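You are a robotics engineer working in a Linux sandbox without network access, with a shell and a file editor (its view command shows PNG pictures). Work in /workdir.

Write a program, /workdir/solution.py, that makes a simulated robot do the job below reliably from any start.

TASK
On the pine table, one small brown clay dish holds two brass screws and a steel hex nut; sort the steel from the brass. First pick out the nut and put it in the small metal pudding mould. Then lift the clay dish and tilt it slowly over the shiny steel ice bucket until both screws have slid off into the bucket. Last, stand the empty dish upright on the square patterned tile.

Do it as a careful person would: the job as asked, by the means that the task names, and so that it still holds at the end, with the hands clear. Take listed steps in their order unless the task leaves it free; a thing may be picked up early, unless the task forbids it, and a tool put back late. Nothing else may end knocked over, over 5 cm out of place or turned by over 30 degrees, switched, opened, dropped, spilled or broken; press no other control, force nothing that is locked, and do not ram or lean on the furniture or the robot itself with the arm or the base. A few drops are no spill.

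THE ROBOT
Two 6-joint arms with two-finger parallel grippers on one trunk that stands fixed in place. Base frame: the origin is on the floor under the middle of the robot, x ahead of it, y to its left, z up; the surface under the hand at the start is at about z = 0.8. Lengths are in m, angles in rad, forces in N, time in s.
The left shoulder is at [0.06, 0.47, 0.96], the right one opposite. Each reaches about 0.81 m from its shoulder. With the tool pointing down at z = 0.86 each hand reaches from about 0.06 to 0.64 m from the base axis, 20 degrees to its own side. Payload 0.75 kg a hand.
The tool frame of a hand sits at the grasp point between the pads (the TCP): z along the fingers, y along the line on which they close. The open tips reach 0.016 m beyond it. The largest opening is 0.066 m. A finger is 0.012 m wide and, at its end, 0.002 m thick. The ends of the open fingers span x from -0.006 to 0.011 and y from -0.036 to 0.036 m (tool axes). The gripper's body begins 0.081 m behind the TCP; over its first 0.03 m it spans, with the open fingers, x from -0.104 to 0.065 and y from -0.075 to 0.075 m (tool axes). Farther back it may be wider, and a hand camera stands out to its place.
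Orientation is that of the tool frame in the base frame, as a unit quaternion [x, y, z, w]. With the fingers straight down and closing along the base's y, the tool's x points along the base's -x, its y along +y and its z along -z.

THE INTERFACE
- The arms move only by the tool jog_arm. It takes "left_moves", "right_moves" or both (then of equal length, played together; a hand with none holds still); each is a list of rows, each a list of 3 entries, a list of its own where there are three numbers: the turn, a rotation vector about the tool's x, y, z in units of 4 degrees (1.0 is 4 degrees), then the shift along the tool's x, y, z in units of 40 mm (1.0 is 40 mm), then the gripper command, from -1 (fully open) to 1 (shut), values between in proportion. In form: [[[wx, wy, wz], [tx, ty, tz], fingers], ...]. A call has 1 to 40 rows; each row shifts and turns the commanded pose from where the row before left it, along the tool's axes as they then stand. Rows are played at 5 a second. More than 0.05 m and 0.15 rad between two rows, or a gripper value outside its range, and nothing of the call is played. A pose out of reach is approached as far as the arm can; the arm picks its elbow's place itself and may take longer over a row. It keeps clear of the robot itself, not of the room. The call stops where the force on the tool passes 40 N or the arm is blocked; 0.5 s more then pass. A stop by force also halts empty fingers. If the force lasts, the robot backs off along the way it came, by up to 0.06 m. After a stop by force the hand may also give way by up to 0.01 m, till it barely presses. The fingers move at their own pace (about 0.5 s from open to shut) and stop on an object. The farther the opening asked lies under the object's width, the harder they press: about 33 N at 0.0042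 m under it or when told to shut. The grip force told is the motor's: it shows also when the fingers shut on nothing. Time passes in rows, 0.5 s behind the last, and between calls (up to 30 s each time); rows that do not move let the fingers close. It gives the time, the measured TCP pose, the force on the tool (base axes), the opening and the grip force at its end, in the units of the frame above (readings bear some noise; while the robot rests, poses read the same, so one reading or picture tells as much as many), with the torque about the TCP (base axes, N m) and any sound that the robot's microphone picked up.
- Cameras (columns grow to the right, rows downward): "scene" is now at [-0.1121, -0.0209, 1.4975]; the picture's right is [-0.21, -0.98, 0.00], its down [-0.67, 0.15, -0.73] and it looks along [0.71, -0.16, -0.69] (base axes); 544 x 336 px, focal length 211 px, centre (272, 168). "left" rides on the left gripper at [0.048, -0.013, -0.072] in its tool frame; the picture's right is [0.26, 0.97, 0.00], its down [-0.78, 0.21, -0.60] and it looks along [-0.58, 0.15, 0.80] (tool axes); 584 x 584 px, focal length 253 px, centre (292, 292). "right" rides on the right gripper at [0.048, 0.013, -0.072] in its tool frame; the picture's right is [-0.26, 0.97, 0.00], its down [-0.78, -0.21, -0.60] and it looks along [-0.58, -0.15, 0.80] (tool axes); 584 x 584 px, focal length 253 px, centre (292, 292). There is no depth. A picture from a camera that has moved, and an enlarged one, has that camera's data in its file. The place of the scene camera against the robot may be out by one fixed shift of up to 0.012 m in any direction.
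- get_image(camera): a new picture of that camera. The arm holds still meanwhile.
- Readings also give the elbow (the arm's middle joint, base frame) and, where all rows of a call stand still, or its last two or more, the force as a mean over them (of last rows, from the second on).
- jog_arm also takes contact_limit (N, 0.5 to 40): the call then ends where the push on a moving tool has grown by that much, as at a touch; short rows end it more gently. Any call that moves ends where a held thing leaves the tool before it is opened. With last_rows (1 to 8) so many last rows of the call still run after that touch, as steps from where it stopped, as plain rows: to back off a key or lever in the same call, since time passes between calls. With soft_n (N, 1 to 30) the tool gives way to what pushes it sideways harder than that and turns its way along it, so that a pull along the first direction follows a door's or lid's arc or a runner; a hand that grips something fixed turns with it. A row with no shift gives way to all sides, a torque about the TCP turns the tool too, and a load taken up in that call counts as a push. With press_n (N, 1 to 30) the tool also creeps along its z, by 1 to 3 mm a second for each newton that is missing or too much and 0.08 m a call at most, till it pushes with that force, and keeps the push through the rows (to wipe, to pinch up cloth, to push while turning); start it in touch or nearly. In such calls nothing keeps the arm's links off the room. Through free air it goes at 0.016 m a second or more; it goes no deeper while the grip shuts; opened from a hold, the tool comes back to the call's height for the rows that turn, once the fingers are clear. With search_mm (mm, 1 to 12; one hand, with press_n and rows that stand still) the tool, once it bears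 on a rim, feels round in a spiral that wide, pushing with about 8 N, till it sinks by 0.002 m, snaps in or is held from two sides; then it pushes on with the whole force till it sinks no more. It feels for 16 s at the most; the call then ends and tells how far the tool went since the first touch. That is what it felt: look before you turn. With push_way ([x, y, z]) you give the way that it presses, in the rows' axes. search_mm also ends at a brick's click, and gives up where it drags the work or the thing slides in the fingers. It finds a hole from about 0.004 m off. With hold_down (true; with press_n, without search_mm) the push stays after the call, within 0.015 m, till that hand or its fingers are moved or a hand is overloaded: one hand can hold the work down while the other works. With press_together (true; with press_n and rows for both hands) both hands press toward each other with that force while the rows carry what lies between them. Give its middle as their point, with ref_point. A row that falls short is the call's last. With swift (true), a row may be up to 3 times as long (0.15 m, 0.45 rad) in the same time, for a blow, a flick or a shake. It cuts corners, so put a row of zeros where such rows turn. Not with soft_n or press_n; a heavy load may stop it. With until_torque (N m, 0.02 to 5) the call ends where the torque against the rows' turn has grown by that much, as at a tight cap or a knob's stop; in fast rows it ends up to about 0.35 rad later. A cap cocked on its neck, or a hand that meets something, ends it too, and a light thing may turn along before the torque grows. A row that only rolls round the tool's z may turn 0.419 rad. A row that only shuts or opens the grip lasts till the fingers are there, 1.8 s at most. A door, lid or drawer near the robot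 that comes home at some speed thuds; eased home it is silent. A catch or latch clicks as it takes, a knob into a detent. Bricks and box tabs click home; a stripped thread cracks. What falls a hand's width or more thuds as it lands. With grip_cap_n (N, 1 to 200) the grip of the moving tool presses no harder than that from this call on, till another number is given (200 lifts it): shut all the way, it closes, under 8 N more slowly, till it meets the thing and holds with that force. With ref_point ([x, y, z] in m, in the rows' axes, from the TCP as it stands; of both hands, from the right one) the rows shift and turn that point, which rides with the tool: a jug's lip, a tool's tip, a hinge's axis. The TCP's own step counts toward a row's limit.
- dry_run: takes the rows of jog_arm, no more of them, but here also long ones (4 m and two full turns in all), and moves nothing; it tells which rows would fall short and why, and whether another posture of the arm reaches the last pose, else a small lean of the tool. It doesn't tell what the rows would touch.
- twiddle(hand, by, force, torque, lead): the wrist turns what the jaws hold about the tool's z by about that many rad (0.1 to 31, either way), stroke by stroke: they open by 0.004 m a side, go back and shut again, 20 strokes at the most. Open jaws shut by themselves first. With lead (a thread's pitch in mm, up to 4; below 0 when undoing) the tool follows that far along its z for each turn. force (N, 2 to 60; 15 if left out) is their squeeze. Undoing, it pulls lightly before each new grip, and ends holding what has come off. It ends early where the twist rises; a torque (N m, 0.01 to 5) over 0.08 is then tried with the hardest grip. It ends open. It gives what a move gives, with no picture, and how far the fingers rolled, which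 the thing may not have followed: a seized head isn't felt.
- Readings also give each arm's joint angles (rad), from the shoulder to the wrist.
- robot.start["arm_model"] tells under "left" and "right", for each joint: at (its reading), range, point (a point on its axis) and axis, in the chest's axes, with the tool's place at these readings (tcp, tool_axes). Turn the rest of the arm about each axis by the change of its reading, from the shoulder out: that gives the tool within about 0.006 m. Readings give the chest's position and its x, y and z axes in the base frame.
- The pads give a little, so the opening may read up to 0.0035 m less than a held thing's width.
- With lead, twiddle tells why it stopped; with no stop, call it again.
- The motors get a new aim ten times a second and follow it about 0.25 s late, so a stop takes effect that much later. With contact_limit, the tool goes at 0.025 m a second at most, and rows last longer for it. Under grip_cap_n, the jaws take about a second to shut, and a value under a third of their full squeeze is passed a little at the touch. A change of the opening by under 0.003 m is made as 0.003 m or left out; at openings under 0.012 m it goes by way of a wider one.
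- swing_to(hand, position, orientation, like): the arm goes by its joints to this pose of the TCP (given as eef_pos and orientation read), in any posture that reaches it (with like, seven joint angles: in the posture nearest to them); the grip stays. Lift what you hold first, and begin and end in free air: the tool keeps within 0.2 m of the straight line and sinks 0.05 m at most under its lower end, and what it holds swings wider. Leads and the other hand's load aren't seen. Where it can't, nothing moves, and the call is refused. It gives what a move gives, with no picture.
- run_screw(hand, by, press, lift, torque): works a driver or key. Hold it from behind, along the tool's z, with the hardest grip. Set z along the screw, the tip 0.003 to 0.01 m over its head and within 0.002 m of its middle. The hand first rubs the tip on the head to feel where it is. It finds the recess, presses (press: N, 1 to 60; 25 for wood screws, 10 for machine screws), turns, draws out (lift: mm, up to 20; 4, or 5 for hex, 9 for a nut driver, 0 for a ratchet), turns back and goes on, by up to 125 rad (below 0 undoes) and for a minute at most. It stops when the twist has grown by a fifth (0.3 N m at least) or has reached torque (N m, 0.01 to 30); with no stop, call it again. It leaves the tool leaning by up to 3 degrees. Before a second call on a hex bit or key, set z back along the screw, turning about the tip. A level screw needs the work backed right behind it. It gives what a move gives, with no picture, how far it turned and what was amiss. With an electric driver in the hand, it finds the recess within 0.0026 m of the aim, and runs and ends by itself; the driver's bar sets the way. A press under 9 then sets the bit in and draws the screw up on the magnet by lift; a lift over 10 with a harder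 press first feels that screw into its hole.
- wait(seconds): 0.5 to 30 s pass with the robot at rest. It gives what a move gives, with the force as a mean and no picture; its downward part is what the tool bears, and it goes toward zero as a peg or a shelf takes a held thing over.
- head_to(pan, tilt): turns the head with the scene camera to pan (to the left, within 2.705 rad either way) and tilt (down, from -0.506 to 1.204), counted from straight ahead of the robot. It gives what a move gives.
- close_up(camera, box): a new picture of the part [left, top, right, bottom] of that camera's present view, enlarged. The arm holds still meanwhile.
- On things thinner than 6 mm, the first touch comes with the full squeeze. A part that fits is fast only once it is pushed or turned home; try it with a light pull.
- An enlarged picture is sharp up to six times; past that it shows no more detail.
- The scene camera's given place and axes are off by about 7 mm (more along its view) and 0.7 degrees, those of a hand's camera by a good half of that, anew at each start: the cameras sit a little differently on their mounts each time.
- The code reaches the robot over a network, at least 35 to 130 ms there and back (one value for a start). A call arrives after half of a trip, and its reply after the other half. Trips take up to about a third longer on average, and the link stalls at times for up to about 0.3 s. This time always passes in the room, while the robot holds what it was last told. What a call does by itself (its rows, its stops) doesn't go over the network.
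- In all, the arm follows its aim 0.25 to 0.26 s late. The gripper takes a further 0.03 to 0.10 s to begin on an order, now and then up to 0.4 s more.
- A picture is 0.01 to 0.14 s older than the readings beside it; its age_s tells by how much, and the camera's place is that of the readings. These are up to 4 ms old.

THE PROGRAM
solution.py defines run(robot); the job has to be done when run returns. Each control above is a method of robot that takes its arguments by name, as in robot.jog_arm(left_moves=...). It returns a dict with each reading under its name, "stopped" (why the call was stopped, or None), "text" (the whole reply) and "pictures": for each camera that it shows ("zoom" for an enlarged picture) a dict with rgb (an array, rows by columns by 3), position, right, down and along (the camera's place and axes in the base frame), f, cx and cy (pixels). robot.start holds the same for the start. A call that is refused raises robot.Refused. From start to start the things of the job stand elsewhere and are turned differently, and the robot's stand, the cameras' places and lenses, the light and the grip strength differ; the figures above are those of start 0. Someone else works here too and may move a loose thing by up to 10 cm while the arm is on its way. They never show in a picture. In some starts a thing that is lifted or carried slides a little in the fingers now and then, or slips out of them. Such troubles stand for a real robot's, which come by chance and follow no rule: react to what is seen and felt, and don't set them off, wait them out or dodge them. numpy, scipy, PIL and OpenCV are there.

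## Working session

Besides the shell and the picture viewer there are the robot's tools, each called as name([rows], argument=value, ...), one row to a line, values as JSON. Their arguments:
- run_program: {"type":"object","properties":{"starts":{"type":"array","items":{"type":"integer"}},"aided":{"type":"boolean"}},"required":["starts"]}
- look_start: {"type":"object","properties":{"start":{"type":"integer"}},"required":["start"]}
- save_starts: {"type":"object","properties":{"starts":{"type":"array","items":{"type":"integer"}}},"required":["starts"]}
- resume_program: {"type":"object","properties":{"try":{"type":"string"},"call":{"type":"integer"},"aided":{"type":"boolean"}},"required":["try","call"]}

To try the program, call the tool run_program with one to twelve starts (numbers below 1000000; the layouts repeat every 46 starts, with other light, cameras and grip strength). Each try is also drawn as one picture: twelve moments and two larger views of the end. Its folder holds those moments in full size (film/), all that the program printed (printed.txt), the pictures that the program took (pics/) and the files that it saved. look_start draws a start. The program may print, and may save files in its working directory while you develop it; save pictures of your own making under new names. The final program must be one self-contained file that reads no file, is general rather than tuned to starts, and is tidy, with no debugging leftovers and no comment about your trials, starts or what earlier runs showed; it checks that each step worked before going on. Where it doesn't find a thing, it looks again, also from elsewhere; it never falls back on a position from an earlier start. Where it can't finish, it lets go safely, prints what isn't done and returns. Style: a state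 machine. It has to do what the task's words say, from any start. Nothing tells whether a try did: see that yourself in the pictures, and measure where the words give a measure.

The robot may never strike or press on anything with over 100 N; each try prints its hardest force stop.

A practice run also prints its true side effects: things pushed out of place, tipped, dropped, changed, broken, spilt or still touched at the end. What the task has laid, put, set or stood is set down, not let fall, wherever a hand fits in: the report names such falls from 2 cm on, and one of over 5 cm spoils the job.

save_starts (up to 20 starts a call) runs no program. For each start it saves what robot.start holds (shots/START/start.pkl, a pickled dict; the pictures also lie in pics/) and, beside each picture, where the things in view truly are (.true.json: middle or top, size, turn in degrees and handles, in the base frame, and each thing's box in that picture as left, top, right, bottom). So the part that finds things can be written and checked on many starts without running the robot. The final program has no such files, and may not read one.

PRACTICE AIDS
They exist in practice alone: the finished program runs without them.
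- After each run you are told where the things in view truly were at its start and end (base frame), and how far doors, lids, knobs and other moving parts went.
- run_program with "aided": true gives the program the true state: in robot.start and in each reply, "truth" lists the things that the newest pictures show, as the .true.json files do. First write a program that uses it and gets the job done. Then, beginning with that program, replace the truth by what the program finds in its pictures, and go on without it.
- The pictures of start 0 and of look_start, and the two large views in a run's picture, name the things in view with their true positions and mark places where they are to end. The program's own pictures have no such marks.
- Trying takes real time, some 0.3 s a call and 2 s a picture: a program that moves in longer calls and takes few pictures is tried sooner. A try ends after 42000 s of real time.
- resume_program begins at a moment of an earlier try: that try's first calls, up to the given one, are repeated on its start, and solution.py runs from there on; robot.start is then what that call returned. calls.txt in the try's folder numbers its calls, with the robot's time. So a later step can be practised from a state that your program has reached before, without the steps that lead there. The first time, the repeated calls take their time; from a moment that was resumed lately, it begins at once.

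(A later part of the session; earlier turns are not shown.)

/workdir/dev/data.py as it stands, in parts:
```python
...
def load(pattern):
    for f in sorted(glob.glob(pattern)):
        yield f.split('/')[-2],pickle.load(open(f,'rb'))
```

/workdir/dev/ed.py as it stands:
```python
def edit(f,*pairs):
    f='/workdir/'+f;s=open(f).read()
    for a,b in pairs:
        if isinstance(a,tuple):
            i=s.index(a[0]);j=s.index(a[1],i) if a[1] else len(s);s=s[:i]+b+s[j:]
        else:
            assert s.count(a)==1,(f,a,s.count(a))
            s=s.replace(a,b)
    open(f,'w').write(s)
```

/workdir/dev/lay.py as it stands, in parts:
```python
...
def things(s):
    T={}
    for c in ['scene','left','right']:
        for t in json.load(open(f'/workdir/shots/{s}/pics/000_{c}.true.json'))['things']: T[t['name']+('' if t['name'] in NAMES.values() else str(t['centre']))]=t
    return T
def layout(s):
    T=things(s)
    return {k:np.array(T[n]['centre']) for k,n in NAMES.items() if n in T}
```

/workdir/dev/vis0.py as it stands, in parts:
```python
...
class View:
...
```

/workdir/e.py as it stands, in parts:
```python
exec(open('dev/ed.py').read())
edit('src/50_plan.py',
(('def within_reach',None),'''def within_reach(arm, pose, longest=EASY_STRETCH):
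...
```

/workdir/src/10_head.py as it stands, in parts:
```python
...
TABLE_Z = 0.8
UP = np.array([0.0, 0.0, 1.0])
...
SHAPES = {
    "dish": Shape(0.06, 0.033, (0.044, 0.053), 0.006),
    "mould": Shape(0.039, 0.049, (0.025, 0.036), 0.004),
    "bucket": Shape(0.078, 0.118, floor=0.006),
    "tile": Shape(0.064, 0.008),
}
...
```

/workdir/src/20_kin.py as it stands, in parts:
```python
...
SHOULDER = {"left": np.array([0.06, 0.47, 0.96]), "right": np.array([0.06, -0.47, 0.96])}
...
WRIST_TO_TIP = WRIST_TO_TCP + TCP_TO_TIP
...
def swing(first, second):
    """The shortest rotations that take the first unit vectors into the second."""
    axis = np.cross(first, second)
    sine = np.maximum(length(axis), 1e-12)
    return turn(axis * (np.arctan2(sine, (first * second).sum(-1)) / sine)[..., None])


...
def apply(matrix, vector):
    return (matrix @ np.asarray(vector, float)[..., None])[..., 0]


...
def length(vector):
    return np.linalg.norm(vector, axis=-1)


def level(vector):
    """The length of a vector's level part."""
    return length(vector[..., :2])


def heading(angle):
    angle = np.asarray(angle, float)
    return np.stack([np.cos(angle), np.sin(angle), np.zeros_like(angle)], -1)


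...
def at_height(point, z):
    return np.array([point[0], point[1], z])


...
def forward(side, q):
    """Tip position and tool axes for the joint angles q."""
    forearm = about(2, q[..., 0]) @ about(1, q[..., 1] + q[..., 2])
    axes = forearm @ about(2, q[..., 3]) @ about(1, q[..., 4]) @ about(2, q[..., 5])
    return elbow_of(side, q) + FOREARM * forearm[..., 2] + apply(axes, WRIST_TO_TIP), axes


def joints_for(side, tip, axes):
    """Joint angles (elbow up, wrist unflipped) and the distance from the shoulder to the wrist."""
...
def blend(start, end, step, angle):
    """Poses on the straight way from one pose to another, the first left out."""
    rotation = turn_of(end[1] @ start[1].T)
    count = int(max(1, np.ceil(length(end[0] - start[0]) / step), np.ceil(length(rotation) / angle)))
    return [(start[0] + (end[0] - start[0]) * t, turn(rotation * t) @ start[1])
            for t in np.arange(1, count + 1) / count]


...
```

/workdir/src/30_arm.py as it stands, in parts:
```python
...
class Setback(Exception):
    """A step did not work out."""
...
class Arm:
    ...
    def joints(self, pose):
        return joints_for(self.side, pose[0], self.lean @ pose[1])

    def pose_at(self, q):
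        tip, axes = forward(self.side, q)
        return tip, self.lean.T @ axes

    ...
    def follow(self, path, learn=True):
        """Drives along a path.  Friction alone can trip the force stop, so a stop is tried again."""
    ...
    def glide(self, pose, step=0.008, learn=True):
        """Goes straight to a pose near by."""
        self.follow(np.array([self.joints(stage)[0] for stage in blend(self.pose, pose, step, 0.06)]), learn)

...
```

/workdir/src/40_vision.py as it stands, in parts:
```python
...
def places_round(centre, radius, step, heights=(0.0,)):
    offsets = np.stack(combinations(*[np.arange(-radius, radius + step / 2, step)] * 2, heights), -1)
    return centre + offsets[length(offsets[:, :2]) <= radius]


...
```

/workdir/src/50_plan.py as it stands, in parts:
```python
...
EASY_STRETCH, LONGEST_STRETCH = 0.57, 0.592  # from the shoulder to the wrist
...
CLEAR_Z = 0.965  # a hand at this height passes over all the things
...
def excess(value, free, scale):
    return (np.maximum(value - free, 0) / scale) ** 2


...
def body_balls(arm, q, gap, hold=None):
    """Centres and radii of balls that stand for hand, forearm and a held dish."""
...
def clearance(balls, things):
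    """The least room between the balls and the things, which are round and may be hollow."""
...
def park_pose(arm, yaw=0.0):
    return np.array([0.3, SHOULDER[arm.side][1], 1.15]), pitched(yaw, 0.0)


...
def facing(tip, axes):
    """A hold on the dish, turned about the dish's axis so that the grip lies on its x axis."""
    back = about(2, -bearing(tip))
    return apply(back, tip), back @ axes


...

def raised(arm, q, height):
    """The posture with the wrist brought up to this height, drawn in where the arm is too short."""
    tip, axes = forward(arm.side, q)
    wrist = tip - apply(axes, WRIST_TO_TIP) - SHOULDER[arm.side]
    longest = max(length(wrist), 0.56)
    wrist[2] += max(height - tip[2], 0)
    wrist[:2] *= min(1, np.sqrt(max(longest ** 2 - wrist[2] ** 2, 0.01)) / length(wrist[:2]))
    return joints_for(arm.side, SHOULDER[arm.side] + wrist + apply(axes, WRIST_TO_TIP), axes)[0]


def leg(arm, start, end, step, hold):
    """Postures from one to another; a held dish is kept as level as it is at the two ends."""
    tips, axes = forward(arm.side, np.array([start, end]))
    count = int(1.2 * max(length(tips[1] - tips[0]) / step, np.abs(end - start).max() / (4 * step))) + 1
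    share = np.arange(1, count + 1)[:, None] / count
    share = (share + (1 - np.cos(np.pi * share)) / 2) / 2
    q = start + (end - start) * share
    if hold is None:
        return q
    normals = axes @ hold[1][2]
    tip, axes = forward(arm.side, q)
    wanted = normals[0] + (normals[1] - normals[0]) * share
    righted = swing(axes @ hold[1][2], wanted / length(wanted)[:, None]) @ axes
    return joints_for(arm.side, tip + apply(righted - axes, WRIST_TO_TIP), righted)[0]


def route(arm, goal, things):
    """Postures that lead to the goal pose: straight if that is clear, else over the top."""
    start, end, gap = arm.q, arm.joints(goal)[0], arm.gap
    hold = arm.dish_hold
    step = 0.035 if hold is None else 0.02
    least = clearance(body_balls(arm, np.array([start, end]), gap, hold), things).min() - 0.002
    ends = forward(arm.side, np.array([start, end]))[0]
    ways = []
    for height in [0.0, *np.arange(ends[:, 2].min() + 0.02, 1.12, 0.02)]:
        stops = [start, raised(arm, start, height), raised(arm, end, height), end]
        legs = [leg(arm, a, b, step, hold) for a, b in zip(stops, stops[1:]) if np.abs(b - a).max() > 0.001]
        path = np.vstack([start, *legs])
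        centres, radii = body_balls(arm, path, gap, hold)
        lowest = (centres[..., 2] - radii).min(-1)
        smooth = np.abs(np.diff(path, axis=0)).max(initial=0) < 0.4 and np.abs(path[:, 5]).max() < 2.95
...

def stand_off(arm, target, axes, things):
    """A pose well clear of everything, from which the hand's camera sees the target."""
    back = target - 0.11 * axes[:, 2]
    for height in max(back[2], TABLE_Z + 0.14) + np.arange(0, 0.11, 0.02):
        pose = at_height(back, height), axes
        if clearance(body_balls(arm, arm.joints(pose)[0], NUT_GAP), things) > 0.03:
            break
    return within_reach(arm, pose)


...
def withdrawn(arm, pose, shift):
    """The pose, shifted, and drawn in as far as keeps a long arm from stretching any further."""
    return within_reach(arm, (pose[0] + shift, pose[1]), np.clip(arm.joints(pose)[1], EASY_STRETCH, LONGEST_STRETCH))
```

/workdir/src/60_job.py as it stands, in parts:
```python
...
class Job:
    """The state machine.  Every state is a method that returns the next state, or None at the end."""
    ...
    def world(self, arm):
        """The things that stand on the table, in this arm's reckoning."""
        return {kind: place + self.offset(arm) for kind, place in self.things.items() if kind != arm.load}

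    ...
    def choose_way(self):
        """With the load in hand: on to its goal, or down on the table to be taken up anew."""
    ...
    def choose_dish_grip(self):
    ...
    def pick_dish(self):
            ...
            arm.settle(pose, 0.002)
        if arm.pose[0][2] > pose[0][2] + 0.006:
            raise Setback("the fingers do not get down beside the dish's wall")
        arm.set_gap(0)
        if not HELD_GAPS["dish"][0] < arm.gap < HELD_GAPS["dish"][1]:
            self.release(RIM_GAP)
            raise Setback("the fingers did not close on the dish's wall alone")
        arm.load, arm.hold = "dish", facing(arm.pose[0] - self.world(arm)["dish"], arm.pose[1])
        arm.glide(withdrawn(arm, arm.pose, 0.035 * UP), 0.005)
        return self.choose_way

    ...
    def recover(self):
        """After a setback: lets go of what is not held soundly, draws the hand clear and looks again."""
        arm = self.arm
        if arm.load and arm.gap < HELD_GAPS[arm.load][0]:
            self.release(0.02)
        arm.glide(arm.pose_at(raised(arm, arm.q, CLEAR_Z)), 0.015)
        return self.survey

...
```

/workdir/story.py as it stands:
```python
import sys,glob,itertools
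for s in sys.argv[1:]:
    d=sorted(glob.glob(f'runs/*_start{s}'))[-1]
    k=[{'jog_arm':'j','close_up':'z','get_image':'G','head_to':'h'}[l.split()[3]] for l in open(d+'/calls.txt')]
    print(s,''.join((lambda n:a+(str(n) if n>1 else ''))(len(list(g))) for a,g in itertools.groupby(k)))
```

run_program(starts=[403,404,405,406,407,408,409,410,411,412,413,425])

```text
start 403: the program ran to its end; ended at 237 s after 194 calls; force stops 0; side effects: none; picture: runs/036_start403/film.png
truly, at the start (base frame, m): hex nut middle [0.531, 0.038, 0.81], turned 93.0 degrees; flan mould middle [0.384, 0.172, 0.824], turned -117.0 degrees; small clay dish middle [0.52, 0.038, 0.817], turned 90.0 degrees; ice bucket middle [0.56, 0.208, 0.859], turned 90.0 degrees; brass screw middle [0.512, 0.061, 0.81], turned 89.0 degrees; tile coaster middle [0.509, -0.172, 0.804], turned -169.0 degrees
truly, at the end (base frame, m): flan mould middle [0.384, 0.172, 0.824], turned -117.0 degrees; small clay dish middle [0.509, -0.172, 0.825], turned 27.0 degrees; ice bucket middle [0.56, 0.208, 0.859], turned 90.0 degrees; brass screw middle [0.547, 0.221, 0.807], turned -169.0 degrees; brass screw middle [0.563, 0.195, 0.808], turned 163.0 degrees; tile coaster middle [0.509, -0.172, 0.804], turned -169.0 degrees
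Setback: the dish slipped from the fingers

start 404: the program ran to its end; ended at 364 s after 325 calls; force stops 0; side effects: none; picture: runs/036_start404/film.png
truly, at the start (base frame, m): flan mould middle [0.438, 0.239, 0.824], turned 23.0 degrees; small clay dish middle [0.57, -0.027, 0.817], turned 90.0 degrees; ice bucket middle [0.61, 0.143, 0.859], turned 90.0 degrees; tile coaster middle [0.531, -0.252, 0.804], turned 142.0 degrees
truly, at the end (base frame, m): hex nut middle [0.448, 0.239, 0.808], turned 179.0 degrees; flan mould middle [0.438, 0.239, 0.824], turned 23.0 degrees; small clay dish middle [0.535, -0.251, 0.825], turned -20.0 degrees; ice bucket middle [0.61, 0.143, 0.859], turned 90.0 degrees; brass screw middle [0.609, 0.162, 0.808], turned -58.0 degrees; brass screw middle [0.628, 0.135, 0.807], turned -173.0 degrees; tile coaster middle [0.531, -0.252, 0.804], turned 142.0 degrees
truly, parts that move: almond cracker lever turns from 0 (shut) to 80 (open) degrees: -0 at the start, -0 to -0 on the way, -0 at the end; olive pitter lever turns from 0 (shut) to 80 (open) degrees: -0 at the start, -0 to -0 on the way, -0 at the end
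Setback: the dish slipped from the fingers
Setback: the dish slipped from the fingers

start 405: the program ran to its end; ended at 147 s after 132 calls; force stops 0; side effects: none; picture: runs/036_start405/film.png
truly, at the start (base frame, m): flan mould middle [0.424, 0.335, 0.824], turned 79.0 degrees; small clay dish middle [0.614, 0.06, 0.817], turned 90.0 degrees; ice bucket middle [0.65, 0.268, 0.859], turned 102.0 degrees; tile coaster middle [0.509, -0.083, 0.804], turned 87.0 degrees
truly, at the end (base frame, m): hex nut middle [0.412, 0.331, 0.808], turned 132.0 degrees; flan mould middle [0.424, 0.335, 0.824], turned 79.0 degrees; small clay dish middle [0.514, -0.085, 0.825], turned 69.0 degrees; ice bucket middle [0.65, 0.268, 0.859], turned 102.0 degrees; brass screw middle [0.633, 0.267, 0.808], turned 144.0 degrees; brass screw middle [0.655, 0.273, 0.807], turned -48.0 degrees; tile coaster middle [0.509, -0.083, 0.804], turned 87.0 degrees
truly, parts that move: olive pitter lever turns from 0 (shut) to 80 (open) degrees: -0 at the start, -0 to -0 on the way, -0 at the end; almond cracker lever turns from 0 (shut) to 80 (open) degrees: -0 at the start, -0 to -0 on the way, -0 at the end

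start 406: the program ran to its end; ended at 149 s after 123 calls; force stops 0; side effects: none; picture: runs/036_start406/film.png
truly, at the start (base frame, m): flan mould middle [0.349, 0.195, 0.824], turned 91.0 degrees; small clay dish middle [0.52, 0.099, 0.817], turned 90.0 degrees; ice bucket middle [0.56, 0.269, 0.859], turned 90.0 degrees; brass screw middle [0.512, 0.122, 0.81], turned 89.0 degrees; tile coaster middle [0.503, -0.056, 0.804], turned 105.0 degrees
truly, at the end (base frame, m): hex nut middle [0.349, 0.189, 0.808], turned -31.0 degrees; flan mould middle [0.349, 0.195, 0.824], turned 91.0 degrees; small clay dish middle [0.503, -0.056, 0.825], turned 60.0 degrees; ice bucket middle [0.56, 0.269, 0.859], turned 90.0 degrees; brass screw middle [0.57, 0.247, 0.808], turned -153.0 degrees; brass screw middle [0.548, 0.279, 0.807], turned 95.0 degrees; tile coaster middle [0.503, -0.056, 0.804], turned 105.0 degrees
truly, parts that move: almond cracker lever turns from 0 (shut) to 80 (open) degrees: -0 at the start, -0 to -0 on the way, -0 at the end

start 407: the program ran to its end; ended at 222 s after 187 calls; force stops 0; side effects: ice bucket tipped; ice bucket was pushed out of place; picture: runs/036_start407/film.png
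truly, at the start (base frame, m): hex nut middle [0.491, 0.01, 0.81], turned 93.0 degrees; flan mould middle [0.344, 0.033, 0.824], turned 17.0 degrees; small clay dish middle [0.48, 0.01, 0.817], turned 90.0 degrees; ice bucket middle [0.52, 0.18, 0.859], turned 90.0 degrees; brass screw middle [0.472, 0.033, 0.81], turned 89.0 degrees; brass screw middle [0.479, -0.01, 0.81], turned 96.0 degrees; tile coaster middle [0.501, -0.21, 0.804], turned -13.0 degrees
truly, at the end (base frame, m): hex nut middle [0.344, 0.035, 0.808], turned 112.0 degrees; flan mould middle [0.343, 0.033, 0.824], turned 18.0 degrees; small clay dish middle [0.421, -0.076, 0.817], turned 50.0 degrees; ice bucket middle [0.469, 0.531, 0.85], turned 53.0 degrees; brass screw middle [0.433, -0.054, 0.81], turned 45.0 degrees; brass screw middle [0.404, -0.084, 0.809], turned 56.0 degrees; tile coaster middle [0.501, -0.21, 0.804], turned -13.0 degrees
truly, parts that move: almond cracker lever turns from 0 (shut) to 80 (open) degrees: -0 at the start, -0 to -0 on the way, -0 at the end; citrus press lever turns from 0 (shut) to 80 (open) degrees: -0 at the start, -0 to -0 on the way, -0 at the end
Setback: the bucket is not where it was
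Setback: there is no clear way for the left arm
Setback: the bucket is not to be found
Setback: the bucket is not to be found
Setback: the bucket is not to be found
Setback: the bucket is not to be found
Setback: the bucket is not to be found
Setback: the bucket is not to be found
Setback: the bucket is not where it was
Not done: the screws are not both in the bucket; the dish is not on the tile

start 408: the program ran to its end; ended at 224 s after 194 calls; force stops 0; side effects: none; picture: runs/036_start408/film.png
truly, at the start (base frame, m): hex nut middle [0.581, 0.069, 0.81], turned 93.0 degrees; flan mould middle [0.458, 0.297, 0.824], turned 3.0 degrees; small clay dish middle [0.57, 0.069, 0.817], turned 90.0 degrees; ice bucket middle [0.61, 0.239, 0.859], turned 90.0 degrees; brass screw middle [0.562, 0.092, 0.81], turned 89.0 degrees; brass screw middle [0.569, 0.049, 0.81], turned 96.0 degrees; tile coaster middle [0.561, -0.115, 0.804], turned -118.0 degrees
truly, at the end (base frame, m): hex nut middle [0.454, 0.292, 0.808], turned 133.0 degrees; flan mould middle [0.458, 0.296, 0.824], turned 4.0 degrees; small clay dish middle [0.554, -0.116, 0.825], turned 31.0 degrees; ice bucket middle [0.61, 0.239, 0.859], turned 90.0 degrees; brass screw middle [0.612, 0.253, 0.808], turned 29.0 degrees; brass screw middle [0.589, 0.227, 0.808], turned -68.0 degrees; tile coaster middle [0.561, -0.115, 0.804], turned -118.0 degrees
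Setback: the dish is not where it was

start 409: the program ran to its end; ended at 202 s after 166 calls; force stops 0; side effects: none; picture: runs/036_start409/film.png
truly, at the start (base frame, m): flan mould middle [0.453, 0.31, 0.824], turned 176.0 degrees; small clay dish middle [0.578, 0.01, 0.817], turned 90.0 degrees; ice bucket middle [0.618, 0.18, 0.859], turned 90.0 degrees; tile coaster middle [0.544, -0.246, 0.804], turned -121.0 degrees
truly, at the end (base frame, m): hex nut middle [0.443, 0.315, 0.808], turned 89.0 degrees; flan mould middle [0.453, 0.31, 0.824], turned 176.0 degrees; small clay dish middle [0.544, -0.243, 0.825], turned -20.0 degrees; ice bucket middle [0.618, 0.18, 0.859], turned 90.0 degrees; brass screw middle [0.61, 0.195, 0.808], turned -83.0 degrees; brass screw middle [0.59, 0.185, 0.807], turned 78.0 degrees; tile coaster middle [0.544, -0.246, 0.804], turned -121.0 degrees

start 410: the program ran to its end; ended at 192 s after 168 calls; force stops 0; side effects: none; picture: runs/036_start410/film.png
truly, at the start (base frame, m): hex nut middle [0.581, 0.121, 0.81], turned 93.0 degrees; flan mould middle [0.41, 0.261, 0.824], turned 154.0 degrees; small clay dish middle [0.57, 0.121, 0.817], turned 90.0 degrees; ice bucket middle [0.61, 0.291, 0.859], turned 90.0 degrees; brass screw middle [0.562, 0.144, 0.81], turned 89.0 degrees; brass screw middle [0.569, 0.101, 0.81], turned 96.0 degrees; tile coaster middle [0.491, -0.09, 0.804], turned 176.0 degrees
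truly, at the end (base frame, m): hex nut middle [0.408, 0.263, 0.808], turned 64.0 degrees; flan mould middle [0.41, 0.261, 0.824], turned 154.0 degrees; small clay dish middle [0.486, -0.101, 0.825], turned 17.0 degrees; ice bucket middle [0.61, 0.291, 0.859], turned 90.0 degrees; brass screw middle [0.61, 0.314, 0.808], turned 179.0 degrees; brass screw middle [0.611, 0.286, 0.808], turned -114.0 degrees; tile coaster middle [0.491, -0.09, 0.804], turned 176.0 degrees
truly, parts that move: almond cracker lever turns from 0 (shut) to 80 (open) degrees: -0 at the start, -0 to -0 on the way, -0 at the end

start 411: the program ran to its end; ended at 394 s after 352 calls; force stops 0; side effects: none; picture: runs/036_start411/film.png
truly, at the start (base frame, m): flan mould middle [0.39, 0.119, 0.824], turned 69.0 degrees; small clay dish middle [0.52, -0.008, 0.817], turned 90.0 degrees; ice bucket middle [0.555, 0.154, 0.859], turned 100.0 degrees; tile coaster middle [0.439, -0.15, 0.804], turned 16.0 degrees
truly, at the end (base frame, m): flan mould middle [0.389, 0.119, 0.824], turned 69.0 degrees; small clay dish middle [0.438, -0.146, 0.825], turned 11.0 degrees; ice bucket middle [0.554, 0.154, 0.859], turned 99.0 degrees; brass screw middle [0.553, 0.132, 0.808], turned -176.0 degrees; brass screw middle [0.54, 0.161, 0.807], turned -148.0 degrees; tile coaster middle [0.439, -0.15, 0.804], turned 16.0 degrees
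Setback: the nut slipped from the fingers
Setback: the dish slipped from the fingers
Setback: there is no clear way for the left arm
Setback: the dish slipped from the fingers
Setback: the dish slipped from the fingers

start 412: the program ran to its end; ended at 192 s after 169 calls; force stops 0; side effects: none; picture: runs/036_start412/film.png
truly, at the start (base frame, m): hex nut middle [0.581, 0.089, 0.81], turned 93.0 degrees; flan mould middle [0.397, 0.147, 0.824], turned -47.0 degrees; small clay dish middle [0.57, 0.089, 0.817], turned 90.0 degrees; ice bucket middle [0.61, 0.259, 0.859], turned 90.0 degrees; brass screw middle [0.562, 0.112, 0.81], turned 89.0 degrees; tile coaster middle [0.492, -0.107, 0.804], turned 121.0 degrees
truly, at the end (base frame, m): hex nut middle [0.392, 0.147, 0.808], turned 122.0 degrees; flan mould middle [0.397, 0.147, 0.824], turned -47.0 degrees; small clay dish middle [0.499, -0.112, 0.825], turned 40.0 degrees; ice bucket middle [0.61, 0.259, 0.859], turned 90.0 degrees; brass screw middle [0.601, 0.246, 0.808], turned 170.0 degrees; brass screw middle [0.602, 0.264, 0.807], turned 7.0 degrees; tile coaster middle [0.492, -0.107, 0.804], turned 121.0 degrees
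truly, parts that move: almond cracker lever turns from 0 (shut) to 80 (open) degrees: -0 at the start, -0 to -0 on the way, -0 at the end

start 413: the program ran to its end; ended at 197 s after 172 calls; force stops 0; side effects: none; picture: runs/036_start413/film.png
truly, at the start (base frame, m): hex nut middle [0.531, -0.026, 0.81], turned 93.0 degrees; flan mould middle [0.347, 0.233, 0.824], turned -22.0 degrees; small clay dish middle [0.52, -0.027, 0.817], turned 90.0 degrees; ice bucket middle [0.56, 0.143, 0.859], turned 90.0 degrees; brass screw middle [0.519, -0.047, 0.81], turned 96.0 degrees; tile coaster middle [0.516, -0.183, 0.804], turned 1.0 degrees
truly, at the end (base frame, m): hex nut middle [0.347, 0.241, 0.808], turned 43.0 degrees; flan mould middle [0.347, 0.233, 0.824], turned -22.0 degrees; small clay dish middle [0.521, -0.184, 0.825], turned 67.0 degrees; ice bucket middle [0.56, 0.143, 0.859], turned 90.0 degrees; brass screw middle [0.551, 0.118, 0.808], turned -32.0 degrees; brass screw middle [0.576, 0.143, 0.808], turned 129.0 degrees; tile coaster middle [0.516, -0.183, 0.804], turned 1.0 degrees
truly, parts that move: olive pitter lever turns from 0 (shut) to 80 (open) degrees: -0 at the start, -0 to -0 on the way, -0 at the end

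start 425: the program ran to its end; ended at 156 s after 133 calls; force stops 0; side effects: none; picture: runs/036_start425/film.png
truly, at the start (base frame, m): hex nut middle [0.531, 0.088, 0.81], turned 93.0 degrees; flan mould middle [0.406, 0.221, 0.824], turned 177.0 degrees; small clay dish middle [0.52, 0.088, 0.817], turned 90.0 degrees; ice bucket middle [0.56, 0.258, 0.859], turned 90.0 degrees; brass screw middle [0.512, 0.111, 0.81], turned 89.0 degrees; brass screw middle [0.519, 0.068, 0.81], turned 96.0 degrees; tile coaster middle [0.428, -0.061, 0.804], turned -162.0 degrees
truly, at the end (base frame, m): flan mould middle [0.406, 0.221, 0.824], turned 177.0 degrees; small clay dish middle [0.429, -0.064, 0.825], turned 66.0 degrees; ice bucket middle [0.56, 0.258, 0.859], turned 90.0 degrees; brass screw middle [0.56, 0.258, 0.808], turned -114.0 degrees; brass screw middle [0.546, 0.277, 0.808], turned -143.0 degrees; tile coaster middle [0.428, -0.061, 0.804], turned -162.0 degrees
```

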